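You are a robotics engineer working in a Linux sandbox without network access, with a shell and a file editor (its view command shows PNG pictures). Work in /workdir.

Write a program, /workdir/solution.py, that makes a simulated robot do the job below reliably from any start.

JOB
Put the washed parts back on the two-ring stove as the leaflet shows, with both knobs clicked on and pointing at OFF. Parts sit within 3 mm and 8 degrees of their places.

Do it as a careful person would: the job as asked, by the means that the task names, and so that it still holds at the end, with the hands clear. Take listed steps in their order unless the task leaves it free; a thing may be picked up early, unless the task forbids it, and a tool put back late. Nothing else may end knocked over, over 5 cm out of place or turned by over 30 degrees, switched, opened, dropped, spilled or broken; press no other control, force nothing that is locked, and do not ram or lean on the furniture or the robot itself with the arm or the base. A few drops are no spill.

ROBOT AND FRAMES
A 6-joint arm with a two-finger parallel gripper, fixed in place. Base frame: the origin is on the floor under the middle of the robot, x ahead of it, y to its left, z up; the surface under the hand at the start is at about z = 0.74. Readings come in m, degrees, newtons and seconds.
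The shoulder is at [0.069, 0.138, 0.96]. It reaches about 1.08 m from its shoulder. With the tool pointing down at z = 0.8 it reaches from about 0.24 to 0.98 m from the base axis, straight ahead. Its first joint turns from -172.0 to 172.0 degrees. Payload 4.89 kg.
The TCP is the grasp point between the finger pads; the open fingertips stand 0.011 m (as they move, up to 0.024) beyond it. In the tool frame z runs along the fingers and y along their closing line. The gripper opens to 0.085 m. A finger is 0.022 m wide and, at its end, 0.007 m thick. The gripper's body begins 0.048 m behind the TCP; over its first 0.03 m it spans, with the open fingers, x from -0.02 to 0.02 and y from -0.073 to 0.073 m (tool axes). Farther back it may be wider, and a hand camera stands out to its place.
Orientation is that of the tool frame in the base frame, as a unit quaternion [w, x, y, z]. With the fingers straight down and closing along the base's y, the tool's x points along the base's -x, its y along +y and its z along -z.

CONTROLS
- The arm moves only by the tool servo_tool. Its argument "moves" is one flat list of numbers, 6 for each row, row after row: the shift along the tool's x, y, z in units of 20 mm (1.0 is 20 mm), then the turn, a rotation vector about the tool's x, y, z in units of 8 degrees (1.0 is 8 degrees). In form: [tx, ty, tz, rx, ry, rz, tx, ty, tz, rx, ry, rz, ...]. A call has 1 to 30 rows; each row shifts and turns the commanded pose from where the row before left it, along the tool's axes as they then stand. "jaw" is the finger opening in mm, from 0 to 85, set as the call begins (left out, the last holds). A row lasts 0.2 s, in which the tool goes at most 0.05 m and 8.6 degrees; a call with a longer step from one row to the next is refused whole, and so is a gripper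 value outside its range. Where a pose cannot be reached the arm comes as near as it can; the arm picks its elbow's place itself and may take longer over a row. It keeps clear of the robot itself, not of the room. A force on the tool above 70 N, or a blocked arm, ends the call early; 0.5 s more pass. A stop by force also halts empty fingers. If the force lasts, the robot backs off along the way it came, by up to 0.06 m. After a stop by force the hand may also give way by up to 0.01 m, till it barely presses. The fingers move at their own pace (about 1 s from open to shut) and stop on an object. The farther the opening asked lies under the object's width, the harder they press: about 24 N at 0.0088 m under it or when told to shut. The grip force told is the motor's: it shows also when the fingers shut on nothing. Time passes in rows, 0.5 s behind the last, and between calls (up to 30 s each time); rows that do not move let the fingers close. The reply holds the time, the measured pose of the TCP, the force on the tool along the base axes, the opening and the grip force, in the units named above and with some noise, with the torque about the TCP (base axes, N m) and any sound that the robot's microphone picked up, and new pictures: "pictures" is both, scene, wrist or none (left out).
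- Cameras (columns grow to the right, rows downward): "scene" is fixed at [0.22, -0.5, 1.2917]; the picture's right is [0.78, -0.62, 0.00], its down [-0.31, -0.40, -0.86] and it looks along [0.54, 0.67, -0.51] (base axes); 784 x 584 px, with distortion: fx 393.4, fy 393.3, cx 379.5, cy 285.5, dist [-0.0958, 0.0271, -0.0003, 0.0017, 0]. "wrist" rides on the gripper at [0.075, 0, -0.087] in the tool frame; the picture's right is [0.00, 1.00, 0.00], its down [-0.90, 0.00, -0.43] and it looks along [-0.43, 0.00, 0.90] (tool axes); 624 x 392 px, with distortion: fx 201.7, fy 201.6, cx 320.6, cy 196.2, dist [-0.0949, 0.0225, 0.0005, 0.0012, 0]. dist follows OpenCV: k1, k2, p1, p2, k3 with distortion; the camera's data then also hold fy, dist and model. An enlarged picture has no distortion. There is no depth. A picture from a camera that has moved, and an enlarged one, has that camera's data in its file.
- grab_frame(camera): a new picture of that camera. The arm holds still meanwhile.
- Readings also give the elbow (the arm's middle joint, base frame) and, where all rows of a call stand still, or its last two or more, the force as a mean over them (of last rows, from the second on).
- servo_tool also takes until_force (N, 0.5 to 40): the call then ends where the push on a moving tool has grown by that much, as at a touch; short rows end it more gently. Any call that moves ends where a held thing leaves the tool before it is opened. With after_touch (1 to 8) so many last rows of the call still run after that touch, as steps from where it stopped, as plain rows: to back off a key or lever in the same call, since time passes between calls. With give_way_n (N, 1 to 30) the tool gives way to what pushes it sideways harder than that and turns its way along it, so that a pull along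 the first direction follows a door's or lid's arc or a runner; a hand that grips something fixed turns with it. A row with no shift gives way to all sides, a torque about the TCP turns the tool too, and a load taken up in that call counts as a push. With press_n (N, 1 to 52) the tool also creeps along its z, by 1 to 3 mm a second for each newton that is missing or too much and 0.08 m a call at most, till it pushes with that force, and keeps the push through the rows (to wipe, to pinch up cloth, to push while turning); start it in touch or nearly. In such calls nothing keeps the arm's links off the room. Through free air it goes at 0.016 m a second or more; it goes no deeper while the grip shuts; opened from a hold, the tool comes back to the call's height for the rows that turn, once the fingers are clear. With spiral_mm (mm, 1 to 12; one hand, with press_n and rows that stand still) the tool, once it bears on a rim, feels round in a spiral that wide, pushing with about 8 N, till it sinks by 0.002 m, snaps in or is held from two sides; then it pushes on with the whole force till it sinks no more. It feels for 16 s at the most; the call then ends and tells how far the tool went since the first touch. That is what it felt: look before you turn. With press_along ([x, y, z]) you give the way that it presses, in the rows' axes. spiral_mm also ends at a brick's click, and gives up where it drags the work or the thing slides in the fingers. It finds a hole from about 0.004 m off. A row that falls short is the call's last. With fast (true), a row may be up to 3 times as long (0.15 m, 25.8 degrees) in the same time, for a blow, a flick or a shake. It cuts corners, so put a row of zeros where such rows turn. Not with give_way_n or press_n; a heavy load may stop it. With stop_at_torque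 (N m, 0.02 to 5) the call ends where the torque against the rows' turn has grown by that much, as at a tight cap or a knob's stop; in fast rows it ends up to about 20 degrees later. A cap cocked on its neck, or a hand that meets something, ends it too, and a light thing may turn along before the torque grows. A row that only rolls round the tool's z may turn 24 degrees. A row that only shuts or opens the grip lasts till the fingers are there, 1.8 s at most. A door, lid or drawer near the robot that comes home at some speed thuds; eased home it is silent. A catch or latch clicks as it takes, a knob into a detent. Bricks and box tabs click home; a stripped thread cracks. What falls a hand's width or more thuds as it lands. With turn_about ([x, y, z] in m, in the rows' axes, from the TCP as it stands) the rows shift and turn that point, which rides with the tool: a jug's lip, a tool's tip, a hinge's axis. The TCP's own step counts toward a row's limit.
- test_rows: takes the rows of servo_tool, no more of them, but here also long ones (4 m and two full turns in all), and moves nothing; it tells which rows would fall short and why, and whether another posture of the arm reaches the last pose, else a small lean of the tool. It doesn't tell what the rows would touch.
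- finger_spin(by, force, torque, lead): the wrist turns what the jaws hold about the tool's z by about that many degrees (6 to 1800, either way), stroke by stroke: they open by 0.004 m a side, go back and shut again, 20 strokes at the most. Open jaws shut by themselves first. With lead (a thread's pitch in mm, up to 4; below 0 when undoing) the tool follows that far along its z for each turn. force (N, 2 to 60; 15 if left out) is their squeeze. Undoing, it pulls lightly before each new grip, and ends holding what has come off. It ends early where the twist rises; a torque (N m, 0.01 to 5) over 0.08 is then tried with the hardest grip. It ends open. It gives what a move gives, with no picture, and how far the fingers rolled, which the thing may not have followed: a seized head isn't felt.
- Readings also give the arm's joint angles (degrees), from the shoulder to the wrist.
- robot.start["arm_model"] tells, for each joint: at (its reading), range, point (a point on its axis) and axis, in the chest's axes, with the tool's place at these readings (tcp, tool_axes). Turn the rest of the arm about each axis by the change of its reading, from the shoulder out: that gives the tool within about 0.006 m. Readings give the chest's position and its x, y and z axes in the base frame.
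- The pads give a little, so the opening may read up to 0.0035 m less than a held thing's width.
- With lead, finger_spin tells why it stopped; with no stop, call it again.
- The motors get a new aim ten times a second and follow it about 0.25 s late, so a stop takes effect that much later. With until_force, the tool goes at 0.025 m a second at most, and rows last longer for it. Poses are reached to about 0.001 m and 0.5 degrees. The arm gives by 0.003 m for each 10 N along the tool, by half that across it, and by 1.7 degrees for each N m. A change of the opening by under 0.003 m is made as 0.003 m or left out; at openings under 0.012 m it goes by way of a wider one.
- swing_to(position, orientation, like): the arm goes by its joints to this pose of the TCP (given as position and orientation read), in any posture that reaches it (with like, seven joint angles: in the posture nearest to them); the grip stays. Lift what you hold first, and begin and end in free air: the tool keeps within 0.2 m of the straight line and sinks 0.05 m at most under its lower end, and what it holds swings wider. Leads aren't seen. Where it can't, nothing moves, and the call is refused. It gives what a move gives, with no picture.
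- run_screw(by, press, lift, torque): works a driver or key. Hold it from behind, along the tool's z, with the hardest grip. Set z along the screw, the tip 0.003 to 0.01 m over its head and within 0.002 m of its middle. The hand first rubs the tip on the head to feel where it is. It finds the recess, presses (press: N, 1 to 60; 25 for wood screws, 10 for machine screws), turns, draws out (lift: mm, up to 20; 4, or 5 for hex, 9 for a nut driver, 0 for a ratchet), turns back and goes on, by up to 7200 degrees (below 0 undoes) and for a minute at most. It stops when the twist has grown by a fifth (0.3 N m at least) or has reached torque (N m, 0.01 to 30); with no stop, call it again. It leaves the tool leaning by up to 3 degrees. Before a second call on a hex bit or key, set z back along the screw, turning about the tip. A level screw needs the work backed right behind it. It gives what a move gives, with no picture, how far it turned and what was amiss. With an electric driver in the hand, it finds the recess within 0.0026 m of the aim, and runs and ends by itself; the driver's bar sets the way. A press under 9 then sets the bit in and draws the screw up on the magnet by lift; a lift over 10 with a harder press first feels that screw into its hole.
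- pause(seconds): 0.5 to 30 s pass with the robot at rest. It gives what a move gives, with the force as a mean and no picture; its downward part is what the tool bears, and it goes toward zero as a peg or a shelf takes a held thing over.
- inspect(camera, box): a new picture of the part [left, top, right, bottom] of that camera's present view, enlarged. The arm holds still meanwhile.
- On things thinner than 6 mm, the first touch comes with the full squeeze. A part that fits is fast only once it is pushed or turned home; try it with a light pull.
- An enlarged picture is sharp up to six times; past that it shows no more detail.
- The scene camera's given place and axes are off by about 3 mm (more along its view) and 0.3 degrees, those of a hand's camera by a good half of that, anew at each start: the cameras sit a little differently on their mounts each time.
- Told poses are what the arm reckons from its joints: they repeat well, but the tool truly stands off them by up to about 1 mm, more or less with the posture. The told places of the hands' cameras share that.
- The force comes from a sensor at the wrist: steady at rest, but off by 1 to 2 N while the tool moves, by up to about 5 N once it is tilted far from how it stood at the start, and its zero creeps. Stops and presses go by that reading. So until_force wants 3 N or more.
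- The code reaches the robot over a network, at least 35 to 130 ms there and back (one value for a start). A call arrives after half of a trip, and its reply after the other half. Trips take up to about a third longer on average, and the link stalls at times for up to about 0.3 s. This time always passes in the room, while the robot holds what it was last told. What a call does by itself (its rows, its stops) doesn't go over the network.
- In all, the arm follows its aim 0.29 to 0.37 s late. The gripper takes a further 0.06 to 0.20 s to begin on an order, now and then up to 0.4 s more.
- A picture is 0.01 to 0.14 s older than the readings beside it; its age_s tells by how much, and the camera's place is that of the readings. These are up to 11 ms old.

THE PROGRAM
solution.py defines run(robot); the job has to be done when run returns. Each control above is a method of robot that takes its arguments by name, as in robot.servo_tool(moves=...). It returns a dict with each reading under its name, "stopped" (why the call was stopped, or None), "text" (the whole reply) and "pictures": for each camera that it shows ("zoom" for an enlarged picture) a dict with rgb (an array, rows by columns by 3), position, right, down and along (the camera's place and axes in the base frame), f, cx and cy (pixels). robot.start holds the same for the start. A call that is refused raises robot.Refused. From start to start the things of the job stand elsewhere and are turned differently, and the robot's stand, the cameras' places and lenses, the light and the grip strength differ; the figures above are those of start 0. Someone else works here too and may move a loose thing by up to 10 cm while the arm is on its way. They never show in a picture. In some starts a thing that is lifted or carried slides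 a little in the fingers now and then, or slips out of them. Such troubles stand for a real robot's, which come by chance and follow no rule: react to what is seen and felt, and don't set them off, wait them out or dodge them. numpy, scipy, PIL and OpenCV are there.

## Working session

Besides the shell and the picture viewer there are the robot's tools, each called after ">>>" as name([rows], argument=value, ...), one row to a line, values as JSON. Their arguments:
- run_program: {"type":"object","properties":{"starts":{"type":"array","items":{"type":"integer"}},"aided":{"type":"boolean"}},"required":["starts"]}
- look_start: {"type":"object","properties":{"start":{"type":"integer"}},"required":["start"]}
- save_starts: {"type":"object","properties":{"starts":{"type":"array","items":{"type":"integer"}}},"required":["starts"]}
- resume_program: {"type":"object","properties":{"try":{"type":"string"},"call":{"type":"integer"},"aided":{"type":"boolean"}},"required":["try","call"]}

Start 0 reads:
time: 0.0
position: [0.5869, 0.1003, 1.0653]
orientation: [0.0, 0.001, 1.0, 0.0]
force: [0.0, 0.0, 0.0]
moment: [0.0, 0.0, 0.0]
width: 0.0851
grip_force: 0.1
joint angles: [-3.6, 4.8, 0.0, 96.5, 101.2, 90.0, -3.6]
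elbow: [0.096, 0.0049, 1.384]
chest position: [-0.0001, -0.0001, 0.9598]
chest axes: [[1.0, -0.0002, 0.0], [0.0002, 1.0, 0.0], [0.0, 0.0, 1.0]]
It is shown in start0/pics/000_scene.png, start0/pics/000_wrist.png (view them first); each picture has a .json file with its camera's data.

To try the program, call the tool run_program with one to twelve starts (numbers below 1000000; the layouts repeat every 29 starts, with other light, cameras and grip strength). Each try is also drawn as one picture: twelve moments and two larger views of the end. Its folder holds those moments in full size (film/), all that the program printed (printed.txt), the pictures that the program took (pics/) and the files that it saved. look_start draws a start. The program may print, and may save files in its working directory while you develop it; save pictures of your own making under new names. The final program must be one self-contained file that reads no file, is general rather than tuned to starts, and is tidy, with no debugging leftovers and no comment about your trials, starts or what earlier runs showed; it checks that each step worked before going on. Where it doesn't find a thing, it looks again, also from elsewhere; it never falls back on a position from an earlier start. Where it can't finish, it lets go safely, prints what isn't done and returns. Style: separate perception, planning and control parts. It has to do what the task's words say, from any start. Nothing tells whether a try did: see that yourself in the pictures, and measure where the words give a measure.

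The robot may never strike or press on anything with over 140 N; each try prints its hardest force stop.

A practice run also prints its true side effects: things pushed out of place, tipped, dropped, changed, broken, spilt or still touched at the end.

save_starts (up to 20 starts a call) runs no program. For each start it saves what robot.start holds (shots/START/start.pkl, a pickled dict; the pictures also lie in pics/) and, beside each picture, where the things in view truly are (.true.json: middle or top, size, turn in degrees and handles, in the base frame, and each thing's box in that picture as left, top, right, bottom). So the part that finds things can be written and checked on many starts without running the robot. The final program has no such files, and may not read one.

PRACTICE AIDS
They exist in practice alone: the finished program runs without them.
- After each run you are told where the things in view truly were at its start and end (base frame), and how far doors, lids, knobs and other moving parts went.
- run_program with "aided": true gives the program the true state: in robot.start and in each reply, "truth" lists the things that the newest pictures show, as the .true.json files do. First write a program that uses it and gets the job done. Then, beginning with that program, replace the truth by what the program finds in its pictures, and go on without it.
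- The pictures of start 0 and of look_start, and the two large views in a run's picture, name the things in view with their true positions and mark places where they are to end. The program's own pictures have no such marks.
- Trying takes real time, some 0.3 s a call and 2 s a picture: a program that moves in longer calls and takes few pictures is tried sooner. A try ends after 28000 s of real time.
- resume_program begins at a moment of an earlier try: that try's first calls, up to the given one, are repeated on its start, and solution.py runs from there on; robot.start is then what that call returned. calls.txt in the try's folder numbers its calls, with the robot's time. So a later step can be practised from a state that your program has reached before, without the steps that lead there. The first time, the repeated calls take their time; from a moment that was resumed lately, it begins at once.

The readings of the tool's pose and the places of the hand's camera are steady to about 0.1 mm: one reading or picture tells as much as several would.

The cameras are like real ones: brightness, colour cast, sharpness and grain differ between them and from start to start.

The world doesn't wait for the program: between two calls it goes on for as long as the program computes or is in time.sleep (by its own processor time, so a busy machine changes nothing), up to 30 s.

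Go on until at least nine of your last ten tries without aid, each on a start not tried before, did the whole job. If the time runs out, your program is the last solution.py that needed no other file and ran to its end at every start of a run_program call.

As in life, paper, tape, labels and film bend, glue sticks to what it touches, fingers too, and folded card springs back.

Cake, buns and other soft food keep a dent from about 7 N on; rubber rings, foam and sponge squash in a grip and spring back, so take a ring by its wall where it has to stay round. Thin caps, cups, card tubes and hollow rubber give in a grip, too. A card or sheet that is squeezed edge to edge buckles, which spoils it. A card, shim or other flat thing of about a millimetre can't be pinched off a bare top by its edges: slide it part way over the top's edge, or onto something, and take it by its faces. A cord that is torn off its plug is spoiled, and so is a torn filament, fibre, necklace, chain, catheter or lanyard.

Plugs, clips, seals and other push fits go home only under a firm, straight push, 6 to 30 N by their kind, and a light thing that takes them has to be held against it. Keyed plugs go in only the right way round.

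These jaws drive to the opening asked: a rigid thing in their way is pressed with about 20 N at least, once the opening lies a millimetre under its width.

```bash
cd /workdir; ls -laR . | head -50; cat start0/pics/*.json
```

```text
.:
total 16
drwxr-xr-x  4 agent agent 4096 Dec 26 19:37 .
drwxr-xr-x 22 root  root  4096 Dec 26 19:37 ..
drwxr-xr-x  2 agent agent 4096 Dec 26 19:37 pics
drwxr-xr-x  3 agent agent 4096 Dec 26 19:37 start0

./pics:
total 8
drwxr-xr-x 2 agent agent 4096 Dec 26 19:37 .
drwxr-xr-x 4 agent agent 4096 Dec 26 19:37 ..

./start0:
total 12
drwxr-xr-x 3 agent agent 4096 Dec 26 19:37 .
drwxr-xr-x 4 agent agent 4096 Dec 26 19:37 ..
drwxr-xr-x 2 agent agent 4096 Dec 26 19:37 pics

./start0/pics:
total 1112
drwxr-xr-x 2 agent agent   4096 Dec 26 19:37 .
drwxr-xr-x 3 agent agent   4096 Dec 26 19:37 ..
-rw-r--r-- 1 agent agent    271 Jan  1  1970 000_scene.json
-rw-r--r-- 1 agent agent 735077 Jan  1  1970 000_scene.png
-rw-r--r-- 1 agent agent    274 Jan  1  1970 000_wrist.json
-rw-r--r-- 1 agent agent 381745 Jan  1  1970 000_wrist.png
{"position": [0.22, -0.5, 1.2917], "right": [0.782, -0.6233, 0.0], "down": [-0.3148, -0.395, -0.8631], "along": [0.5379, 0.6749, -0.5051], "f": 393.4, "cx": 379.5, "cy": 285.5, "fy": 393.3, "dist": [-0.0958, 0.0271, -0.0003, 0.0017, 0], "model": "radial", "age_s": 0.084}{"position": [0.5124, 0.1012, 1.1516], "right": [0.0015, 1.0, 0.0001], "down": [0.9046, -0.0015, 0.4264], "along": [0.4264, -0.0005, -0.9046], "f": 201.7, "cx": 320.6, "cy": 196.2, "fy": 201.6, "dist": [-0.0949, 0.0225, 0.0005, 0.0012, 0], "model": "radial", "age_s": 0.041}
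```

View /workdir/start0/pics/000_scene.png

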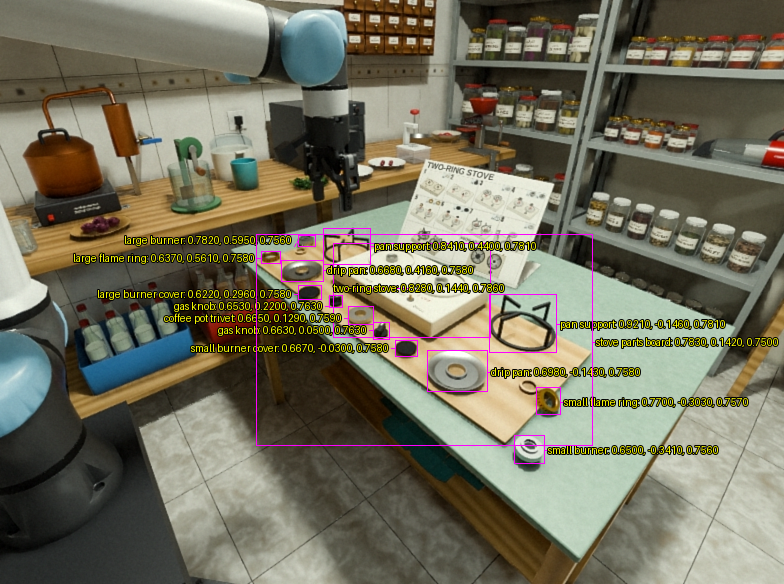

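View /workdir/start0/pics/000_wrist.png

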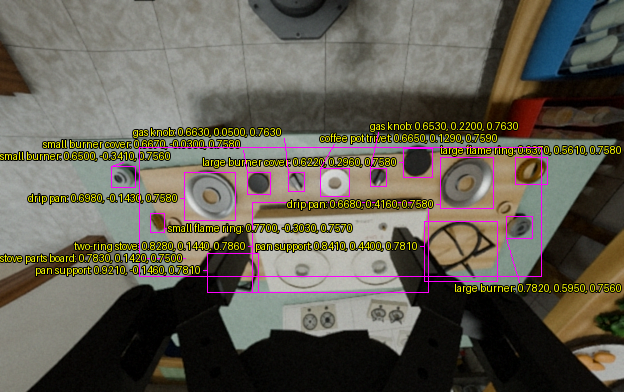

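>>> save_starts(starts=[0,1,2,3,4,5,6,7,8,9,10,11,12,13,14,15,16,17,18,19])

```text
shots/0: start.pkl, pics/000_scene.true.json, pics/000_wrist.true.json
shots/1: start.pkl, pics/000_scene.true.json, pics/000_wrist.true.json
shots/2: start.pkl, pics/000_scene.true.json, pics/000_wrist.true.json
shots/3: start.pkl, pics/000_scene.true.json, pics/000_wrist.true.json
shots/4: start.pkl, pics/000_scene.true.json, pics/000_wrist.true.json
shots/5: start.pkl, pics/000_scene.true.json, pics/000_wrist.true.json
shots/6: start.pkl, pics/000_scene.true.json, pics/000_wrist.true.json
shots/7: start.pkl, pics/000_scene.true.json, pics/000_wrist.true.json
shots/8: start.pkl, pics/000_scene.true.json, pics/000_wrist.true.json
shots/9: start.pkl, pics/000_scene.true.json, pics/000_wrist.true.json
shots/10: start.pkl, pics/000_scene.true.json, pics/000_wrist.true.json
shots/11: start.pkl, pics/000_scene.true.json, pics/000_wrist.true.json
shots/12: start.pkl, pics/000_scene.true.json, pics/000_wrist.true.json
shots/13: start.pkl, pics/000_scene.true.json, pics/000_wrist.true.json
shots/14: start.pkl, pics/000_scene.true.json, pics/000_wrist.true.json
shots/15: start.pkl, pics/000_scene.true.json, pics/000_wrist.true.json
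shots/16: start.pkl, pics/000_scene.true.json, pics/000_wrist.true.json
shots/17: start.pkl, pics/000_scene.true.json, pics/000_wrist.true.json
shots/18: start.pkl, pics/000_scene.true.json, pics/000_wrist.true.json
shots/19: start.pkl, pics/000_scene.true.json, pics/000_wrist.true.json
```

```bash
cd /workdir; nproc; free -g; python3 -c "import cv2,scipy,numpy,sys;print(cv2.__version__,scipy.__version__,numpy.__version__,sys.version)"; pip list 2>/dev/null | head -80
```

```text
2
               total        used        free      shared  buff/cache   available
Mem:               3           0           3           0           0           3
Swap:              0           0           0
4.12.0 1.16.1 2.3.5 3.13.15 (main, Aug  5 2026, 12:25:43) [GCC 15.3.0]
```

```bash
cd /workdir; ls -R shots/0; cat shots/0/pics/000_scene.true.json; echo; python3 -c "
import pickle
d=pickle.load(open('shots/0/start.pkl','rb'))
for k,v in d.items():
    if k=='pictures':
        for c,p in v.items():
            print(c,{a:(b if a!='rgb' else b.shape) for a,b in p.items()})
    else: print(k,repr(v))
"
```

```text
shots/0:
pics
start.pkl

shots/0/pics:
000_scene.json
000_scene.png
000_scene.true.json
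000_wrist.json
000_wrist.png
000_wrist.true.json
{"time_s": 0.0, "things": [{"name": "two-ring stove", "centre": [0.828, 0.144, 0.786], "size": [0.36, 0.22, 0.069], "yaw": -87.0, "tilt": 0, "foot_top_z": [0.752, 0.821], "box": [333, 243, 490, 337]}, {"name": "drip pan", "centre": [0.668, 0.416, 0.758], "size": [0.116, 0.116, 0.012], "yaw": -87.0, "tilt": 0, "foot_top_z": [0.752, 0.764], "box": [281, 260, 323, 281]}, {"name": "large burner", "centre": [0.782, 0.595, 0.756], "size": [0.056, 0.056, 0.032], "yaw": 10.0, "tilt": 2, "foot_top_z": [0.739, 0.774], "box": [298, 235, 315, 246]}, {"name": "large flame ring", "centre": [0.637, 0.561, 0.758], "size": [0.056, 0.056, 0.013], "yaw": -108.0, "tilt": 0, "foot_top_z": [0.752, 0.765], "box": [261, 251, 280, 263]}, {"name": "large burner cover", "centre": [0.622, 0.296, 0.758], "size": [0.058, 0.058, 0.013], "yaw": 112.0, "tilt": 0, "foot_top_z": [0.752, 0.765], "box": [298, 285, 321, 299]}, {"name": "pan support", "centre": [0.841, 0.44, 0.781], "size": [0.148, 0.148, 0.059], "yaw": -98.0, "tilt": 0, "foot_top_z": [0.752, 0.811], "box": [323, 228, 370, 264]}, {"name": "drip pan", "centre": [0.698, -0.143, 0.758], "size": [0.116, 0.116, 0.012], "yaw": -87.0, "tilt": 0, "foot_top_z": [0.752, 0.764], "box": [427, 350, 487, 391]}, {"name": "small burner", "centre": [0.65, -0.341, 0.756], "size": [0.044, 0.044, 0.032], "yaw": 76.0, "tilt": 0, "foot_top_z": [0.74, 0.772], "box": [514, 435, 544, 463]}, {"name": "small flame ring", "centre": [0.77, -0.303, 0.757], "size": [0.044, 0.044, 0.013], "yaw": -169.0, "tilt": 33, "foot_top_z": [0.738, 0.777], "box": [536, 387, 560, 414]}, {"name": "small burner cover", "centre": [0.667, -0.03, 0.758], "size": [0.046, 0.046, 0.013], "yaw": -87.0, "tilt": 0, "foot_top_z": [0.752, 0.765], "box":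 [395, 340, 417, 356]}, {"name": "pan support", "centre": [0.921, -0.146, 0.781], "size": [0.148, 0.148, 0.059], "yaw": 32.0, "tilt": 0, "foot_top_z": [0.752, 0.811], "box": [489, 294, 556, 352]}, {"name": "coffee pot trivet", "centre": [0.665, 0.129, 0.759], "size": [0.06, 0.06, 0.014], "yaw": 80.0, "tilt": 0, "foot_top_z": [0.752, 0.766], "box": [348, 306, 373, 324]}, {"name": "gas knob", "centre": [0.653, 0.22, 0.763], "size": [0.034, 0.034, 0.023], "yaw": -112.0, "tilt": 0, "foot_top_z": [0.752, 0.775], "box": [329, 295, 342, 307]}, {"name": "gas knob", "centre": [0.663, 0.05, 0.763], "size": [0.034, 0.034, 0.023], "yaw": -62.0, "tilt": 0, "foot_top_z": [0.752, 0.775], "box": [373, 322, 389, 339]}, {"name": "stove parts board", "centre": [0.783, 0.142, 0.75], "size": [0.88, 0.34, 0.02], "yaw": -87.0, "tilt": 0, "foot_top_z": [0.74, 0.76], "box": [256, 234, 592, 445]}]}
stopped None
text 'time: 0.0\nposition: [0.5869, 0.1003, 1.0653]\norientation: [0.0, 0.001, 1.0, 0.0]\nforce: [0.0, 0.0, 0.0]\nmoment: [0.0, 0.0, 0.0]\nwidth: 0.0851\ngrip_force: 0.1\njoint angles: [-3.6, 4.8, 0.0, 96.5, 101.2, 90.0, -3.6]\nelbow: [0.096, 0.0049, 1.384]\nchest position: [-0.0001, -0.0001, 0.9598]\nchest axes: [[1.0, -0.0002, 0.0], [0.0002, 1.0, 0.0], [0.0, 0.0, 1.0]]'
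time 0.0
position [0.5869, 0.1003, 1.0653]
orientation [0.0, 0.001, 1.0, 0.0]
force [0.0, 0.0, 0.0]
moment [0.0, 0.0, 0.0]
width 0.0851
grip_force 0.1
joint angles [-3.6, 4.8, 0.0, 96.5, 101.2, 90.0, -3.6]
elbow [0.096, 0.0049, 1.384]
chest position [-0.0001, -0.0001, 0.9598]
chest axes [[1.0, -0.0002, 0.0], [0.0002, 1.0, 0.0], [0.0, 0.0, 1.0]]
scene {'position': array([ 0.22  , -0.5   ,  1.2917]), 'right': array([ 0.782 , -0.6233,  0.    ]), 'down': array([-0.3148, -0.395 , -0.8631]), 'along': array([ 0.5379,  0.6749, -0.5051]), 'f': 393.4, 'cx': 379.5, 'cy': 285.5, 'fy': 393.3, 'dist': array([-0.0958,  0.0271, -0.0003,  0.0017,  0.    ]), 'model': 'radial', 'age_s': 0.084, 'rgb': (584, 784, 3)}
wrist {'position': array([0.5124, 0.1012, 1.1516]), 'right': array([1.5e-03, 1.0e+00, 1.0e-04]), 'down': array([ 0.9046, -0.0015,  0.4264]), 'along': array([ 4.264e-01, -5.000e-04, -9.046e-01]), 'f': 201.7, 'cx': 320.6, 'cy': 196.2, 'fy': 201.6, 'dist': array([-0.0949,  0.0225,  0.0005,  0.0012,  0.    ]), 'model': 'radial', 'age_s': 0.041, 'rgb': (392, 624, 3)}
arm_model {'at': [-3.65, 4.75, 0.0, 96.45, 101.16, 90.04, -3.6], 'range': [[-170.0, 170.0], [-95.0, 112.0], [0.0, 0.0], [2.0, 164.0], [-66.0, 273.0], [-170.0, 170.0], [-175.0, 175.0]], 'point': [[0.06, 0.0, 0.0], [0.0688, 0.1377, 0.0], [0.0688, 0.1377, 0.0], [0.0956, 0.0047, 0.4235], [0.4793, -0.0197, 0.3473], [0.4874, 0.107, 0.3473], [0.5871, 0.1006, 0.2473]], 'axis': [[0.0, 0.0, 1.0], [0.0636, 0.998, 0.0], [0.0, 0.0, 0.0], [0.0636, 0.998, 0.0], [-0.0636, -0.998, 0.0], [-0.998, 0.0636, 0.0008], [-0.0009, -0.0006, -1.0]], 'slides': [False, False, False, False, False, False, False], 'tcp': [0.587, 0.1005, 0.1052], 'tool_axes': [[-1.0, 0.0008, 0.0009], [0.0008, 1.0, -0.0006], [-0.0009, -0.0006, -1.0]]}
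```

View /workdir/shots/0/pics/000_scene.png

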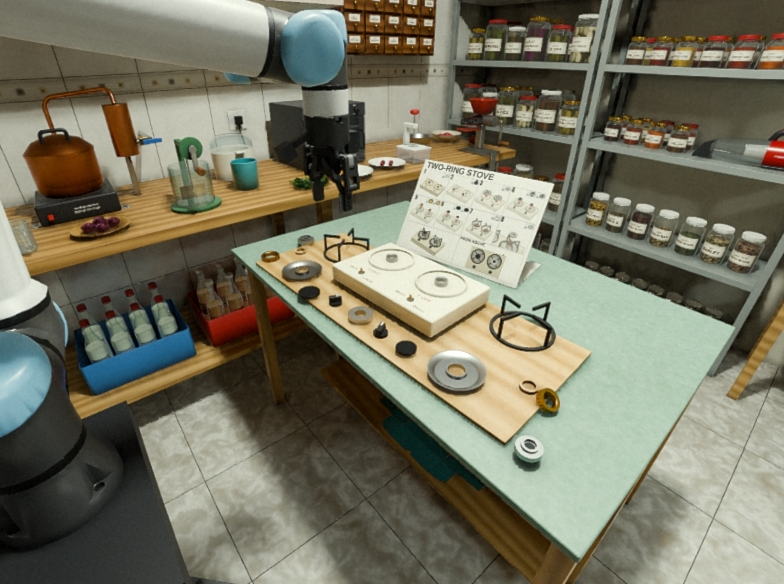

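>>> save_starts(starts=[20,21,22,23,24,25,26,27,28,29,30,31,32,33,34,35,36,37,38,39])

```text
shots/20: start.pkl, pics/000_scene.true.json, pics/000_wrist.true.json
shots/21: start.pkl, pics/000_scene.true.json, pics/000_wrist.true.json
shots/22: start.pkl, pics/000_scene.true.json, pics/000_wrist.true.json
shots/23: start.pkl, pics/000_scene.true.json, pics/000_wrist.true.json
shots/24: start.pkl, pics/000_scene.true.json, pics/000_wrist.true.json
shots/25: start.pkl, pics/000_scene.true.json, pics/000_wrist.true.json
shots/26: start.pkl, pics/000_scene.true.json, pics/000_wrist.true.json
shots/27: start.pkl, pics/000_scene.true.json, pics/000_wrist.true.json
shots/28: start.pkl, pics/000_scene.true.json, pics/000_wrist.true.json
shots/29: start.pkl, pics/000_scene.true.json, pics/000_wrist.true.json
shots/30: start.pkl, pics/000_scene.true.json, pics/000_wrist.true.json
shots/31: start.pkl, pics/000_scene.true.json, pics/000_wrist.true.json
shots/32: start.pkl, pics/000_scene.true.json, pics/000_wrist.true.json
shots/33: start.pkl, pics/000_scene.true.json, pics/000_wrist.true.json
shots/34: start.pkl, pics/000_scene.true.json, pics/000_wrist.true.json
shots/35: start.pkl, pics/000_scene.true.json, pics/000_wrist.true.json
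shots/36: start.pkl, pics/000_scene.true.json, pics/000_wrist.true.json
shots/37: start.pkl, pics/000_scene.true.json, pics/000_wrist.true.json
shots/38: start.pkl, pics/000_scene.true.json, pics/000_wrist.true.json
shots/39: start.pkl, pics/000_scene.true.json, pics/000_wrist.true.json
```

```bash
cd /workdir; cat > summ.py <<'E'
import json,pickle,sys
for s in map(int,sys.argv[1:]):
    d=pickle.load(open(f'shots/{s}/start.pkl','rb'))
    T={}
    for c in ('scene','wrist'):
        for t in json.load(open(f'shots/{s}/pics/000_{c}.true.json'))['things']:
            T[(t['name'],tuple(t['centre']))]=t
    print('==',s,d['position'],d['orientation'],d['chest position'],d['pictures']['scene']['position'],d['pictures']['scene']['f'],d['pictures']['wrist']['f'])
    for t in T.values(): print('  ',t['name'],t['centre'],t['size'],t['yaw'],t['tilt'],t['foot_top_z'],{k:v for k,v in t.items() if k not in('name','centre','size','yaw','tilt','foot_top_z','box')} or '')
E
python3 summ.py 1 2 3 4 5 6
```

```text
== 1 [0.4832, -0.0333, 1.0312] [0.0, 0.0, 1.0, 0.0] [0.0, 0.0001, 0.9599] [0.22   0.5    1.2922] 401.8 201.7
   two-ring stove [0.775, 0.08, 0.786] [0.36, 0.22, 0.069] -90.0 0 [0.752, 0.821] 
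   drip pan [0.63, 0.36, 0.758] [0.116, 0.116, 0.012] -90.0 0 [0.752, 0.764] 
   large burner [0.751, 0.551, 0.756] [0.056, 0.056, 0.032] -3.0 0 [0.74, 0.772] 
   large flame ring [0.551, 0.525, 0.753] [0.056, 0.056, 0.013] -32.0 15 [0.739, 0.768] 
   large burner cover [0.605, 0.245, 0.758] [0.058, 0.058, 0.013] -90.0 0 [0.752, 0.765] 
   pan support [0.805, 0.375, 0.781] [0.148, 0.148, 0.059] -101.0 0 [0.752, 0.811] 
   drip pan [0.623, -0.255, 0.758] [0.116, 0.116, 0.012] -31.0 0 [0.752, 0.764] 
   small burner [0.746, -0.352, 0.768] [0.044, 0.044, 0.032] -28.0 0 [0.752, 0.784] 
   small flame ring [0.643, -0.394, 0.746] [0.044, 0.044, 0.013] 10.0 0 [0.74, 0.753] 
   small burner cover [0.605, -0.085, 0.758] [0.046, 0.046, 0.013] -90.0 0 [0.752, 0.765] 
   pan support [0.805, -0.215, 0.781] [0.148, 0.148, 0.059] -79.0 0 [0.752, 0.811] 
   coffee pot trivet [0.605, 0.08, 0.759] [0.06, 0.06, 0.014] -90.0 0 [0.752, 0.766] 
   gas knob [0.583, 0.17, 0.763] [0.034, 0.034, 0.023] 12.0 0 [0.752, 0.775] 
   gas knob [0.613, 0.007, 0.763] [0.034, 0.034, 0.023] 112.0 0 [0.752, 0.775] 
   stove parts board [0.73, 0.08, 0.75] [0.88, 0.34, 0.02] -90.0 0 [0.74, 0.76] 
== 2 [0.4248, 0.4843, 1.0531] [0.0, 0.0, 1.0, 0.0] [-0.0, -0.0, 0.9601] [ 0.22   -0.5     1.2922] 408.4 201.7
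   two-ring stove [0.825, 0.18, 0.786] [0.36, 0.22, 0.069] -90.0 0 [0.752, 0.821] 
   drip pan [0.68, 0.46, 0.758] [0.116, 0.116, 0.012] -90.0 0 [0.752, 0.764] 
   large burner [0.75, 0.58, 0.768] [0.056, 0.056, 0.032] -90.0 0 [0.752, 0.784] 
   large flame ring [0.655, 0.58, 0.758] [0.056, 0.056, 0.013] -90.0 0 [0.752, 0.765] 
   large burner cover [0.655, 0.345, 0.758] [0.058, 0.058, 0.013] -90.0 0 [0.752, 0.765] 
   pan support [0.868, 0.532, 0.781] [0.148, 0.148, 0.059] 1.0 0 [0.752, 0.811] 
   drip pan [0.645, -0.094, 0.758] [0.116, 0.116, 0.012] 5.0 0 [0.752, 0.764] 
   small burner [0.75, -0.22, 0.768] [0.044, 0.044, 0.032] -90.0 0 [0.752, 0.784] 
   small flame ring [0.695, -0.301, 0.746] [0.044, 0.044, 0.013] -139.0 0 [0.74, 0.753] 
   small burner cover [0.655, 0.015, 0.758] [0.046, 0.046, 0.013] -90.0 0 [0.752, 0.765] 
   pan support [0.899, -0.16, 0.781] [0.148, 0.148, 0.059] 137.0 0 [0.752, 0.811] 
   coffee pot trivet [0.655, 0.18, 0.759] [0.06, 0.06, 0.014] -90.0 0 [0.752, 0.766] 
   gas knob [0.665, 0.274, 0.763] [0.034, 0.034, 0.023] -27.0 0 [0.752, 0.775] 
   gas knob [0.645, 0.105, 0.763] [0.034, 0.034, 0.023] -109.0 0 [0.752, 0.775] Traceback (most recent call last):
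  File "/workdir/summ.py", line 9, in <module>
    for t in T.values(): print('  ',t['name'],t['centre'],t['size'],t['yaw'],t['tilt'],t['foot_top_z'],{k:v for k,v in t.items() if k not in('name','centre','size','yaw','tilt','foot_top_z','box')} or '')
                                                          ~^^^^^^^^
KeyError: 'size'
```

```bash
cd /workdir; cat > summ.py <<'E'
import json,pickle,sys
for s in map(int,sys.argv[1:]):
    d=pickle.load(open(f'shots/{s}/start.pkl','rb'))
    T={}
    for c in ('scene','wrist'):
        for t in json.load(open(f'shots/{s}/pics/000_{c}.true.json'))['things']:
            T[(t['name'],tuple(t.get('centre',[0])))]=t
    print('==',s,d['position'],d['pictures']['scene']['position'],d['pictures']['scene']['f'],d['pictures']['wrist']['f'])
    for t in T.values():
        if 'size' not in t: print('  ??',t); continue
        print('  ',t['name'][:22],t['centre'],t['yaw'],t['tilt'],t['foot_top_z'],{k:v for k,v in t.items() if k not in('name','centre','size','yaw','tilt','foot_top_z','box')} or '')
E
python3 summ.py 2 3 4 5 6 29 30
python3 - <<'E'
import cv2,numpy as np
for k in range(3):
    ims=[cv2.imread(f'/workdir/shots/{s}/pics/000_scene.png') for s in range(1+k*6,7+k*6)]
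    cv2.imwrite(f'/workdir/pics/m{k}.png',np.vstack([np.hstack(ims[i:i+2]) for i in (0,2,4)]))
E
```

```text
== 2 [0.4248, 0.4843, 1.0531] [ 0.22   -0.5     1.2922] 408.4 201.7
   two-ring stove [0.825, 0.18, 0.786] -90.0 0 [0.752, 0.821] 
   drip pan [0.68, 0.46, 0.758] -90.0 0 [0.752, 0.764] 
   large burner [0.75, 0.58, 0.768] -90.0 0 [0.752, 0.784] 
   large flame ring [0.655, 0.58, 0.758] -90.0 0 [0.752, 0.765] 
   large burner cover [0.655, 0.345, 0.758] -90.0 0 [0.752, 0.765] 
   pan support [0.868, 0.532, 0.781] 1.0 0 [0.752, 0.811] 
   drip pan [0.645, -0.094, 0.758] 5.0 0 [0.752, 0.764] 
   small burner [0.75, -0.22, 0.768] -90.0 0 [0.752, 0.784] 
   small flame ring [0.695, -0.301, 0.746] -139.0 0 [0.74, 0.753] 
   small burner cover [0.655, 0.015, 0.758] -90.0 0 [0.752, 0.765] 
   pan support [0.899, -0.16, 0.781] 137.0 0 [0.752, 0.811] 
   coffee pot trivet [0.655, 0.18, 0.759] -90.0 0 [0.752, 0.766] 
   gas knob [0.665, 0.274, 0.763] -27.0 0 [0.752, 0.775] 
   gas knob [0.645, 0.105, 0.763] -109.0 0 [0.752, 0.775] 
  ?? {'name': 'churn crank', 'centre': [0.53, 0.825, 1.026], 'handles': [[0.53, 0.806, 1.007]], 'moves': 'turns', 'axis': [0.0, 1.0, 0.0], 'pivot': [0.53, 0.856, 1.067], 'now': 0.0, 'shut_open': [0.0, 360.0], 'box': [585, 282, 653, 311]}
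== 3 [0.4066, 0.2941, 1.1113] [ 0.05   -0.65    1.2927] 421.7 201.7
   two-ring stove [0.775, 0.13, 0.786] -90.0 0 [0.752, 0.821] 
   drip pan [0.63, 0.41, 0.758] -90.0 0 [0.752, 0.764] 
   large burner [0.7, 0.53, 0.768] -90.0 0 [0.752, 0.784] 
   large flame ring [0.581, 0.538, 0.758] 100.0 0 [0.752, 0.765] 
   large burner cover [0.605, 0.295, 0.758] -90.0 0 [0.752, 0.765] 
   pan support [0.835, 0.458, 0.781] 7.0 0 [0.752, 0.811] 
   drip pan [0.63, -0.15, 0.758] -90.0 0 [0.752, 0.764] 
   small burner [0.601, -0.292, 0.768] -137.0 0 [0.752, 0.784] 
   small flame ring [0.827, -0.349, 0.746] 70.0 0 [0.74, 0.753] 
   small burner cover [0.574, -0.043, 0.758] -63.0 0 [0.752, 0.765] 
   pan support [0.856, -0.194, 0.781] -103.0 0 [0.752, 0.811] 
   coffee pot trivet [0.605, 0.13, 0.759] -90.0 0 [0.752, 0.766] 
   gas knob [0.574, 0.209, 0.763] -67.0 0 [0.752, 0.775] 
   gas knob [0.572, 0.056, 0.763] 172.0 0 [0.752, 0.775] 
== 4 [0.3944, -0.2562, 1.0424] [0.05   0.65   1.4528] 346.5 201.7
   two-ring stove [0.775, 0.08, 0.786] -90.0 0 [0.752, 0.821] 
   drip pan [0.63, 0.36, 0.758] -90.0 0 [0.752, 0.764] 
   large burner [0.771, 0.547, 0.756] 131.0 0 [0.74, 0.772] 
   large flame ring [0.555, 0.526, 0.754] -114.0 15 [0.738, 0.769] 
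   large burner cover [0.568, 0.241, 0.758] -62.0 0 [0.752, 0.765] 
   pan support [0.805, 0.375, 0.781] -101.0 0 [0.752, 0.811] 
   drip pan [0.63, -0.2, 0.758] -90.0 0 [0.752, 0.764] 
   small burner [0.618, -0.4, 0.756] -176.0 0 [0.74, 0.772] 
   small flame ring [0.7, -0.399, 0.746] 99.0 0 [0.74, 0.753] 
   small burner cover [0.595, -0.095, 0.758] -41.0 0 [0.752, 0.765] 
   pan support [0.819, -0.242, 0.781] 87.0 0 [0.752, 0.811] 
   coffee pot trivet [0.605, 0.08, 0.759] -90.0 0 [0.752, 0.766] 
   gas knob [0.581, 0.152, 0.763] 50.0 0 [0.752, 0.775] 
   gas knob [0.605, -0.005, 0.763] -65.0 0 [0.752, 0.775] 
== 5 [0.5016, -0.0896, 1.0489] [0.22   0.65   1.2922] 334.5 201.7
   two-ring stove [0.775, 0.23, 0.786] -90.0 0 [0.752, 0.821] 
   drip pan [0.585, 0.521, 0.758] 170.0 0 [0.752, 0.764] 
   large burner [0.713, 0.694, 0.759] -5.0 43 [0.725, 0.793] 
   large flame ring [0.605, 0.63, 0.758] -90.0 0 [0.752, 0.765] 
   large burner cover [0.605, 0.395, 0.758] -90.0 0 [0.752, 0.765] 
   pan support [0.805, 0.525, 0.781] -101.0 0 [0.752, 0.811] 
   drip pan [0.63, -0.05, 0.758] -90.0 0 [0.752, 0.764] 
   small burner [0.757, -0.001, 0.768] -41.0 0 [0.752, 0.784] 
   small flame ring [0.6, -0.224, 0.754] -152.0 21 [0.737, 0.77] 
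   small burner cover [0.576, 0.061, 0.758] -8.0 0 [0.752, 0.765] 
   pan support [0.836, -0.148, 0.781] -5.0 0 [0.752, 0.811] 
   coffee pot trivet [0.605, 0.23, 0.759] -90.0 0 [0.752, 0.766] 
   gas knob [0.605, 0.315, 0.763] -115.0 0 [0.752, 0.775] 
   gas knob [0.604, 0.136, 0.763] -105.0 0 [0.752, 0.775] 
== 6 [0.4676, 0.2666, 1.1039] [0.4    0.65   1.2923] 296.5 201.7
   two-ring stove [0.725, 0.28, 0.786] -90.0 0 [0.752, 0.821] 
   drip pan [0.58, 0.56, 0.758] -90.0 0 [0.752, 0.764] 
   large burner [0.627, 0.759, 0.756] 28.0 0 [0.74, 0.772] 
   large flame ring [0.535, 0.677, 0.758] 28.0 0 [0.752, 0.765] 
   large burner cover [0.555, 0.445, 0.758] -90.0 0 [0.752, 0.765] 
   pan support [0.742, 0.579, 0.781] -85.0 0 [0.752, 0.811] 
   drip pan [0.628, -0.022, 0.758] -1.0 0 [0.752, 0.764] 
   small burner [0.653, -0.178, 0.758] 180.0 56 [0.728, 0.788] 
   small flame ring [0.558, -0.204, 0.746] -12.0 0 [0.74, 0.753] 
   small burner cover [0.555, 0.115, 0.758] -90.0 0 [0.752, 0.765] 
   pan support [0.813, -0.042, 0.781] 46.0 0 [0.752, 0.811] 
   coffee pot trivet [0.555, 0.28, 0.759] -90.0 0 [0.752, 0.766] 
   gas knob [0.556, 0.378, 0.763] -77.0 0 [0.752, 0.775] 
   gas knob [0.535, 0.198, 0.763] -11.0 0 [0.752, 0.775] 
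   stove parts board [0.68, 0.28, 0.75] -90.0 0 [0.74, 0.76] 
== 29 [0.4137, 0.4938, 1.0624] [ 0.05   -0.5     1.4517] 339.5 201.7
   two-ring stove [0.828, 0.144, 0.786] -87.0 0 [0.752, 0.821] 
   drip pan [0.668, 0.416, 0.758] -87.0 0 [0.752, 0.764] 
   large burner [0.782, 0.595, 0.756] 10.0 2 [0.739, 0.774] 
   large flame ring [0.637, 0.561, 0.758] -108.0 0 [0.752, 0.765] 
   large burner cover [0.622, 0.296, 0.758] 112.0 0 [0.752, 0.765] 
   pan support [0.841, 0.44, 0.781] -98.0 0 [0.752, 0.811] 
   drip pan [0.698, -0.143, 0.758] -87.0 0 [0.752, 0.764] 
   small burner [0.65, -0.341, 0.756] 76.0 0 [0.74, 0.772] 
   small flame ring [0.77, -0.303, 0.757] -169.0 33 [0.738, 0.777] 
   small burner cover [0.667, -0.03, 0.758] -87.0 0 [0.752, 0.765] 
   pan support [0.921, -0.146, 0.781] 32.0 0 [0.752, 0.811] 
   coffee pot trivet [0.665, 0.129, 0.759] 80.0 0 [0.752, 0.766] 
   gas knob [0.653, 0.22, 0.763] -112.0 0 [0.752, 0.775] 
   gas knob [0.663, 0.05, 0.763] -62.0 0 [0.752, 0.775] 
  ?? {'name': 'churn crank', 'centre': [0.53, 0.775, 1.026], 'handles': [[0.53, 0.756, 1.007]], 'moves': 'turns', 'axis': [0.0, 1.0, 0.0], 'pivot': [0.53, 0.806, 1.067], 'now': 0.0, 'shut_open': [0.0, 360.0], 'box': [523, 284, 660, 355]}
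  ?? {'name': 'churn paddle', 'centre': [0.53, 0.9, 0.927], 'moves': 'turns', 'axis': [0.0, 0.0, 1.0], 'pivot': [0.53, 0.9, 0.96], 'now': 0.0, 'shut_open': [0.0, 360.0], 'box': [544, 212, 650, 281]}
== 30 [0.5371, -0.168, 1.0365] [ 0.05   -0.5     1.2923] 378.1 201.7
   two-ring stove [0.775, 0.08, 0.786] -90.0 0 [0.752, 0.821] 
   drip pan [0.63, 0.36, 0.758] -90.0 0 [0.752, 0.764] 
   large burner [0.751, 0.551, 0.756] -3.0 0 [0.74, 0.772] 
   large flame ring [0.551, 0.525, 0.753] -32.0 15 [0.739, 0.768] 
   large burner cover [0.605, 0.245, 0.758] -90.0 0 [0.752, 0.765] 
   pan support [0.805, 0.375, 0.781] -101.0 0 [0.752, 0.811] 
   drip pan [0.623, -0.255, 0.758] -31.0 0 [0.752, 0.764] 
   small burner [0.746, -0.352, 0.768] -28.0 0 [0.752, 0.784] 
   small flame ring [0.643, -0.394, 0.746] 10.0 0 [0.74, 0.753] 
   small burner cover [0.605, -0.085, 0.758] -90.0 0 [0.752, 0.765] 
   pan support [0.805, -0.215, 0.781] -79.0 0 [0.752, 0.811] 
   coffee pot trivet [0.605, 0.08, 0.759] -90.0 0 [0.752, 0.766] 
   gas knob [0.583, 0.17, 0.763] 12.0 0 [0.752, 0.775] 
   gas knob [0.613, 0.007, 0.763] 112.0 0 [0.752, 0.775] 
   stove parts board [0.73, 0.08, 0.75] -90.0 0 [0.74, 0.76] 
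```

View /workdir/pics/m0.png

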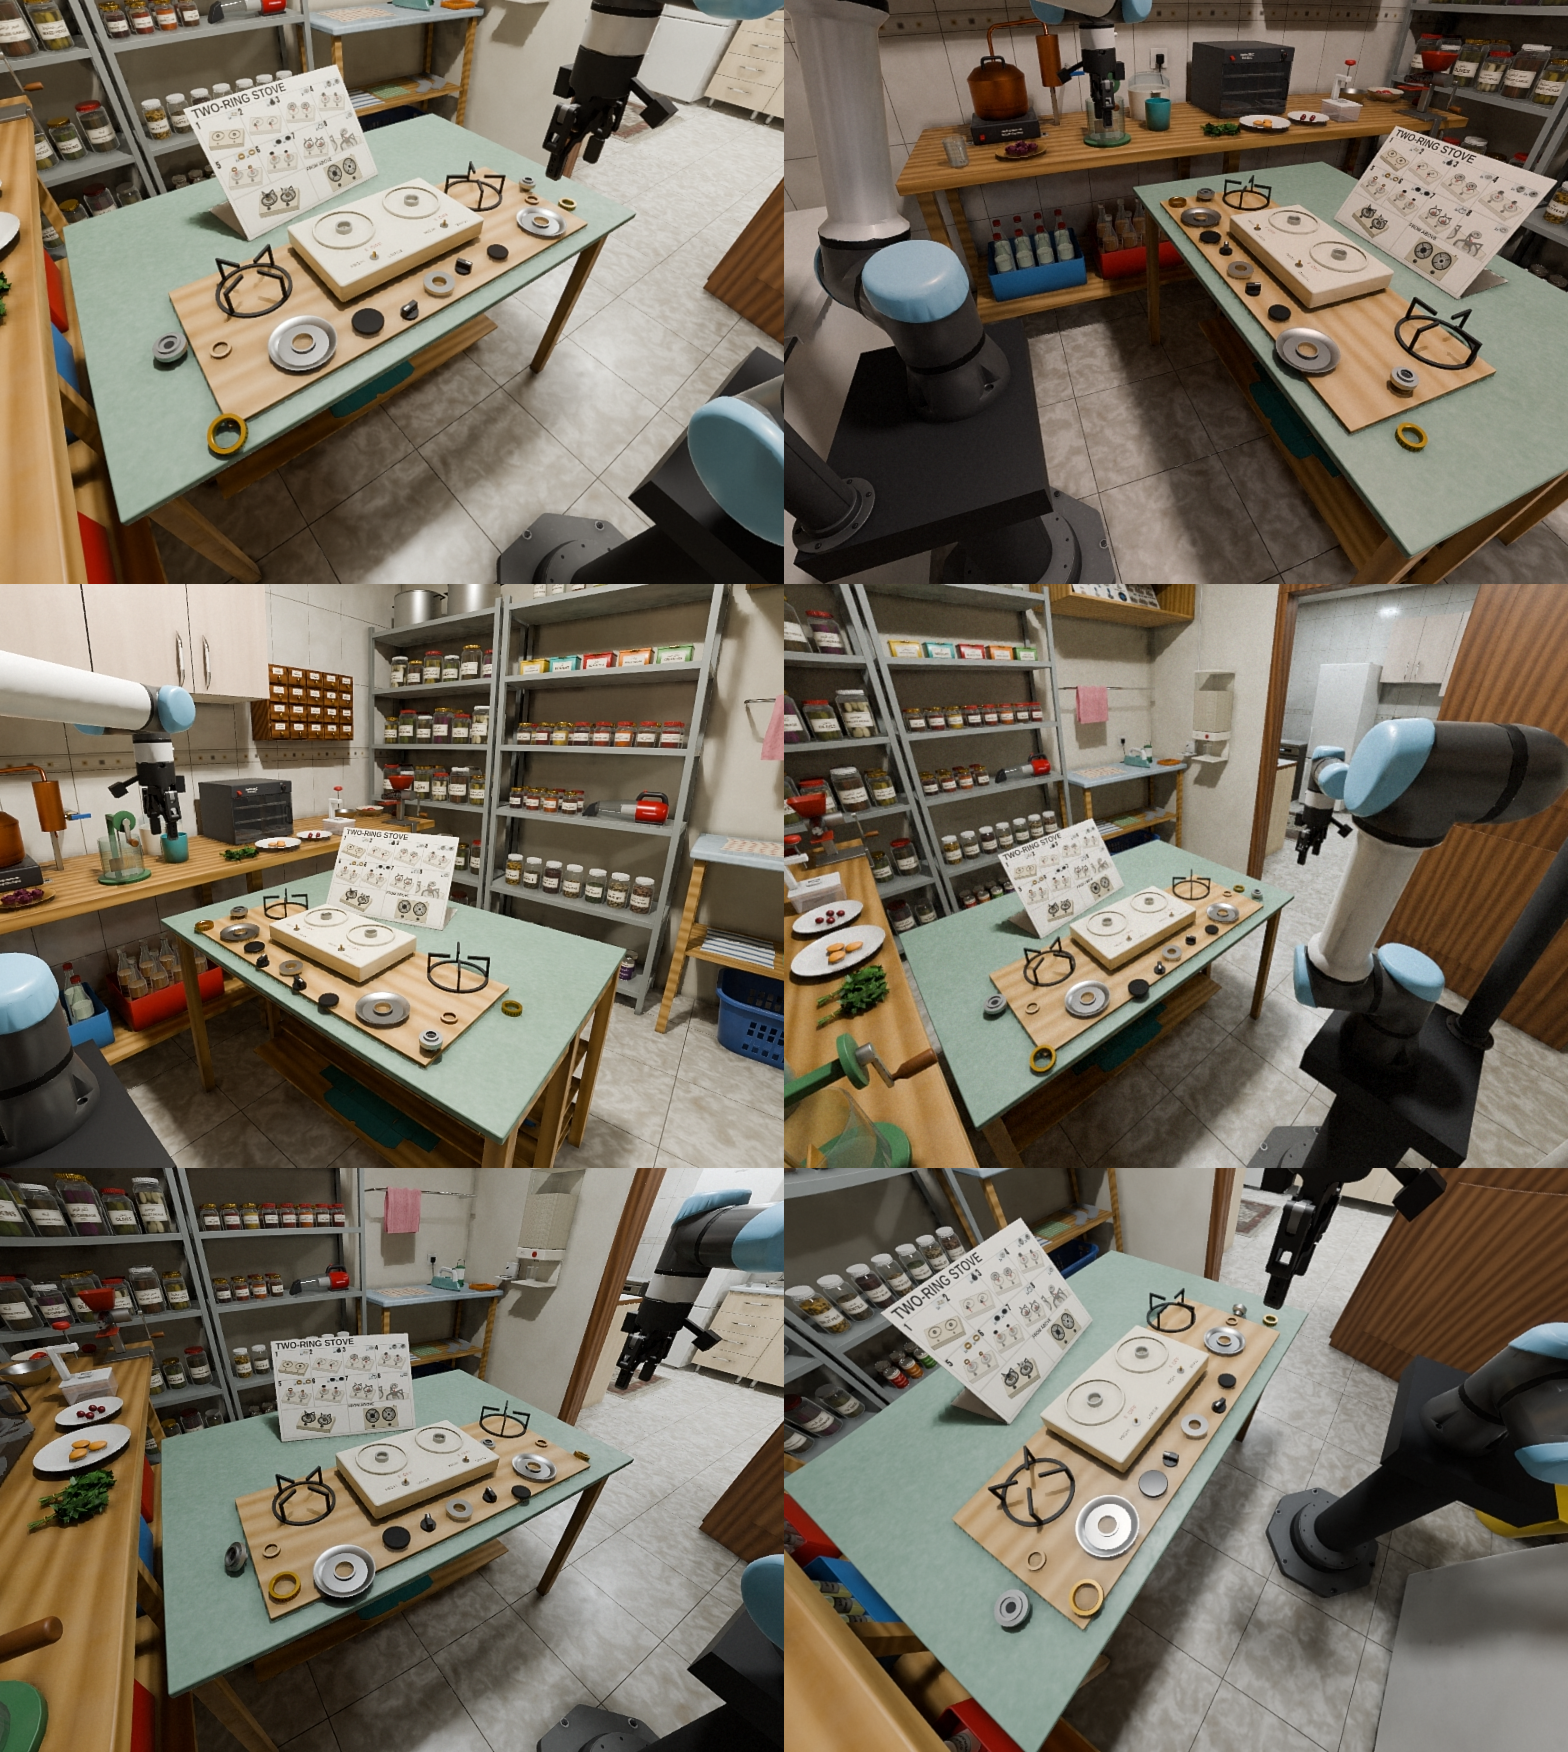

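```bash
cd /workdir; cat > tab.py <<'E'
import json,pickle,sys,numpy as np
def things(s):
    T={}
    for c in ('scene','wrist'):
        for t in json.load(open(f'shots/{s}/pics/000_{c}.true.json'))['things']:
            if 'size' in t: T[(t['name'],tuple(t['centre']))]=t
    return list(T.values())
if __name__=='__main__':
  for s in range(29):
    T=things(s)
    st=[t for t in T if t['name']=='two-ring stove'][0]
    print(s,st['centre'][:2],st['yaw'],len(T),' | '.join(f"{t['name']} t{t['tilt']} z{t['centre'][2]}" for t in T if t['tilt']>0), '|| far',max(round(np.hypot(*t['centre'][:2]),2) for t in T), [t['name'] for t in T if t['name'] not in ('two-ring stove','drip pan','large burner','small burner','large flame ring','small flame ring','large burner cover','small burner cover','pan support','coffee pot trivet','gas knob','stove parts board')])
E
python3 tab.py
cat > solution.py <<'E'
import numpy as np, cv2
from scipy.spatial.transform import Rotation as Rot
def run(robot):
    r=robot.start
    print(r['text'])
    th=r['truth']
    print(th)
    lf=None
    z=robot.inspect(camera='scene',box=[180,60,390,245])
    print(z['text'], {k:v for k,v in z['pictures']['zoom'].items() if k!='rgb'}, z['pictures']['zoom']['rgb'].shape)
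    st=[t for t in th if t['name']=='two-ring stove'][0]
    c=np.array(st['centre'])
    R=Rot.from_quat([0,1,0,0])
    R=Rot.from_euler('y',-25,degrees=True)*R*Rot.from_euler('z',180,degrees=True)*Rot.from_euler('z',180,degrees=True)
    q=R.as_quat()
    r=robot.swing_to(position=list(c+[0.05,0,0.17]),orientation=[q[3],q[0],q[1],q[2]])
    print(r['text'])
    r=robot.grab_frame(camera='wrist')
    print(r['text'])
    z=robot.inspect(camera='wrist',box=[156,0,468,196])
    print(z['text'], {k:v for k,v in z['pictures']['zoom'].items() if k!='rgb'}, z['pictures']['zoom']['rgb'].shape)
E
```

```text
0 [0.828, 0.144] -87.0 15 large burner t2 z0.756 | small flame ring t33 z0.757 || far 0.98 []
1 [0.775, 0.08] -90.0 15 large flame ring t15 z0.753 || far 0.93 []
2 [0.825, 0.18] -90.0 14  || far 1.02 []
3 [0.775, 0.13] -90.0 14  || far 0.95 []
4 [0.775, 0.08] -90.0 14 large flame ring t15 z0.754 || far 0.95 []
5 [0.775, 0.23] -90.0 14 large burner t43 z0.759 | small flame ring t21 z0.754 || far 0.99 []
6 [0.725, 0.28] -90.0 15 small burner t56 z0.758 || far 0.98 []
7 [0.825, 0.18] -90.0 15 large burner t2 z0.756 | small burner t56 z0.758 || far 0.99 []
8 [0.775, 0.18] -90.0 14 large burner t1 z0.756 || far 1.01 []
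9 [0.825, 0.23] -90.0 14  || far 1.0 []
10 [0.725, 0.18] -90.0 14 large burner t2 z0.756 | small burner t56 z0.758 || far 0.89 []
11 [0.775, 0.28] -90.0 14 large burner t43 z0.759 | large flame ring t26 z0.758 | small flame ring t23 z0.755 || far 1.09 []
12 [0.775, 0.28] -90.0 15 small flame ring t18 z0.753 || far 1.03 []
13 [0.825, 0.18] -90.0 14 large flame ring t22 z0.756 || far 1.05 []
14 [0.775, 0.23] -90.0 14 large burner t1 z0.756 || far 1.04 []
15 [0.775, 0.233] -90.0 14 small burner t2 z0.756 || far 1.03 []
16 [0.775, 0.08] -90.0 15  || far 0.91 []
17 [0.775, 0.23] -90.0 15 small burner t180 z0.756 | small flame ring t27 z0.756 || far 0.96 []
18 [0.825, 0.28] -90.0 14 large burner t2 z0.756 | large flame ring t22 z0.756 || far 1.05 []
19 [0.775, 0.08] -90.0 14 large burner t3 z0.756 || far 0.9 []
20 [0.825, 0.18] -90.0 14  || far 1.06 []
21 [0.825, 0.13] -90.0 14 small burner t2 z0.756 || far 0.97 []
22 [0.825, 0.13] -90.0 14  || far 0.99 []
23 [0.824, 0.185] -90.0 14 large burner t1 z0.756 | small burner t56 z0.758 || far 0.98 []
24 [0.779, 0.213] -90.0 15  || far 1.04 []
25 [0.825, 0.08] -90.0 15 large burner t43 z0.759 || far 0.95 []
26 [0.825, 0.18] -90.0 14 small burner t56 z0.758 || far 1.02 []
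27 [0.825, 0.28] -90.0 14 large burner t3 z0.756 | large flame ring t20 z0.755 || far 1.08 []
28 [0.825, 0.28] -90.0 15 large burner t2 z0.756 || far 1.1 []
```

>>> run_program(starts=[1], aided=true)

```text
start 1: the program ran to its end; ended at 2 s after 4 calls; force stops 0; side effects: none; picture: runs/003_start1/film.png
truly, at the start (base frame, m): two-ring stove middle [0.775, 0.08, 0.786], turned -90.0 degrees; drip pan middle [0.63, 0.36, 0.758], turned -90.0 degrees; large burner middle [0.751, 0.551, 0.756], turned -3.0 degrees; large flame ring middle [0.551, 0.525, 0.753], turned -32.0 degrees; large burner cover middle [0.605, 0.245, 0.758], turned -90.0 degrees; pan support middle [0.805, 0.375, 0.781], turned -101.0 degrees; drip pan middle [0.623, -0.255, 0.758], turned -31.0 degrees; small burner middle [0.746, -0.352, 0.768], turned -28.0 degrees; small flame ring middle [0.643, -0.394, 0.746], turned 10.0 degrees; small burner cover middle [0.605, -0.085, 0.758], turned -90.0 degrees; pan support middle [0.805, -0.215, 0.781], turned -79.0 degrees; coffee pot trivet middle [0.605, 0.08, 0.759], turned -90.0 degrees; gas knob middle [0.583, 0.17, 0.763], turned 12.0 degrees; gas knob middle [0.613, 0.007, 0.763], turned 112.0 degrees; stove parts board middle [0.73, 0.08, 0.75], turned -90.0 degrees
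truly, at the end (base frame, m): two-ring stove middle [0.775, 0.08, 0.786], turned -90.0 degrees; drip pan middle [0.63, 0.36, 0.758], turned -90.0 degrees; large burner middle [0.751, 0.551, 0.756], turned -3.0 degrees; large flame ring middle [0.551, 0.525, 0.753], turned -32.0 degrees; large burner cover middle [0.605, 0.245, 0.758], turned -90.0 degrees; pan support middle [0.805, 0.375, 0.781], turned -101.0 degrees; drip pan middle [0.623, -0.255, 0.758], turned -31.0 degrees; small burner middle [0.746, -0.352, 0.768], turned -28.0 degrees; small flame ring middle [0.643, -0.394, 0.746], turned 10.0 degrees; small burner cover middle [0.605, -0.085, 0.758], turned -90.0 degrees; pan support middle [0.805, -0.215, 0.781], turned -79.0 degrees; coffee pot trivet middle [0.605, 0.08, 0.759], turned -90.0 degrees; gas knob middle [0.583, 0.17, 0.763], turned 12.0 degrees; gas knob middle [0.613, 0.007, 0.763], turned 112.0 degrees; stove parts board middle [0.73, 0.08, 0.75], turned -90.0 degrees; stove leaflet middle [1.102, 0.132, 0.873], turned -79.0 degrees
 0.058, 0.013], 'yaw': -90.0, 'tilt': 0, 'foot_top_z': [0.752, 0.765]}, {'name': 'pan support', 'centre': [0.805, 0.375, 0.781], 'size': [0.148, 0.148, 0.059], 'yaw': -101.0, 'tilt': 0, 'foot_top_z': [0.752, 0.811]}, {'name': 'drip pan', 'centre': [0.623, -0.255, 0.758], 'size': [0.116, 0.116, 0.012], 'yaw': -31.0, 'tilt': 0, 'foot_top_z': [0.752, 0.764]}, {'name': 'small burner', 'centre': [0.746, -0.352, 0.768], 'size': [0.044, 0.044, 0.032], 'yaw': -28.0, 'tilt': 0, 'foot_top_z': [0.752, 0.784]}, {'name': 'small flame ring', 'centre': [0.643, -0.394, 0.746], 'size': [0.044, 0.044, 0.013], 'yaw': 10.0, 'tilt': 0, 'foot_top_z': [0.74, 0.753]}, {'name': 'small burner cover', 'centre': [0.605, -0.085, 0.758],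 'size': [0.046, 0.046, 0.013], 'yaw': -90.0, 'tilt': 0, 'foot_top_z': [0.752, 0.765]}, {'name': 'pan support', 'centre': [0.805, -0.215, 0.781], 'size': [0.148, 0.148, 0.059], 'yaw': -79.0, 'tilt': 0, 'foot_top_z': [0.752, 0.811]}, {'name': 'coffee pot trivet', 'centre': [0.605, 0.08, 0.759], 'size': [0.06, 0.06, 0.014], 'yaw': -90.0, 'tilt': 0, 'foot_top_z': [0.752, 0.766]}, {'name': 'gas knob', 'centre': [0.583, 0.17, 0.763], 'size': [0.034, 0.034, 0.023], 'yaw': 12.0, 'tilt': 0, 'foot_top_z': [0.752, 0.775]}, {'name': 'gas knob', 'centre': [0.613, 0.007, 0.763], 'size': [0.034, 0.034, 0.023], 'yaw': 112.0, 'tilt': 0, 'foot_top_z': [0.752, 0.775]}, {'name': 'stove parts board', 'centre': [0.73, 0.08, 0.75], 'size': [0.88, 0.34, 0.02], 'yaw': -90.0, 'tilt': 0, 'foot_top_z': [0.74, 0.76]}]
2.97 times; it has an f, cx and cy of its own {'position': array([0.22  , 0.5   , 1.2922]), 'right': array([-0.5822, -0.813 ,  0.    ]), 'down': array([-0.564 ,  0.4039, -0.7203]), 'along': array([ 0.5856, -0.4194, -0.6937]), 'f': 1192.7, 'cx': 688.7, 'cy': 705.0, 'age_s': 0.082} (585, 784, 3)
time: 1.8
position: [0.8248, 0.0807, 0.9558]
orientation: [0.215, 0.0, 0.977, -0.001]
force: [-1.1, -1.9, -0.3]
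moment: [0.24, -0.15, 0.09]
width: 0.0852
grip_force: 0.0
joint angles: [-4.6, 31.3, 0.0, 87.7, 143.7, 88.1, -4.2]
elbow: [0.2812, -0.0109, 1.323]
chest position: [0.0001, 0.0001, 0.9599]
chest axes: [[1.0, 0.0001, 0.0], [-0.0001, 1.0, 0.0], [0.0, 0.0, 1.0]]
taken
1.77 times; it has an f, cx and cy of its own {'position': array([0.7196, 0.08  , 1.0021]), 'right': array([-6.e-04,  1.e+00,  0.e+00]), 'down': array([6.355e-01, 3.000e-04, 7.721e-01]), 'along': array([ 7.721e-01,  6.000e-04, -6.355e-01]), 'f': 357.8, 'cx': 330.8, 'cy': 388.6, 'age_s': 0.084} (388, 624, 3)
```

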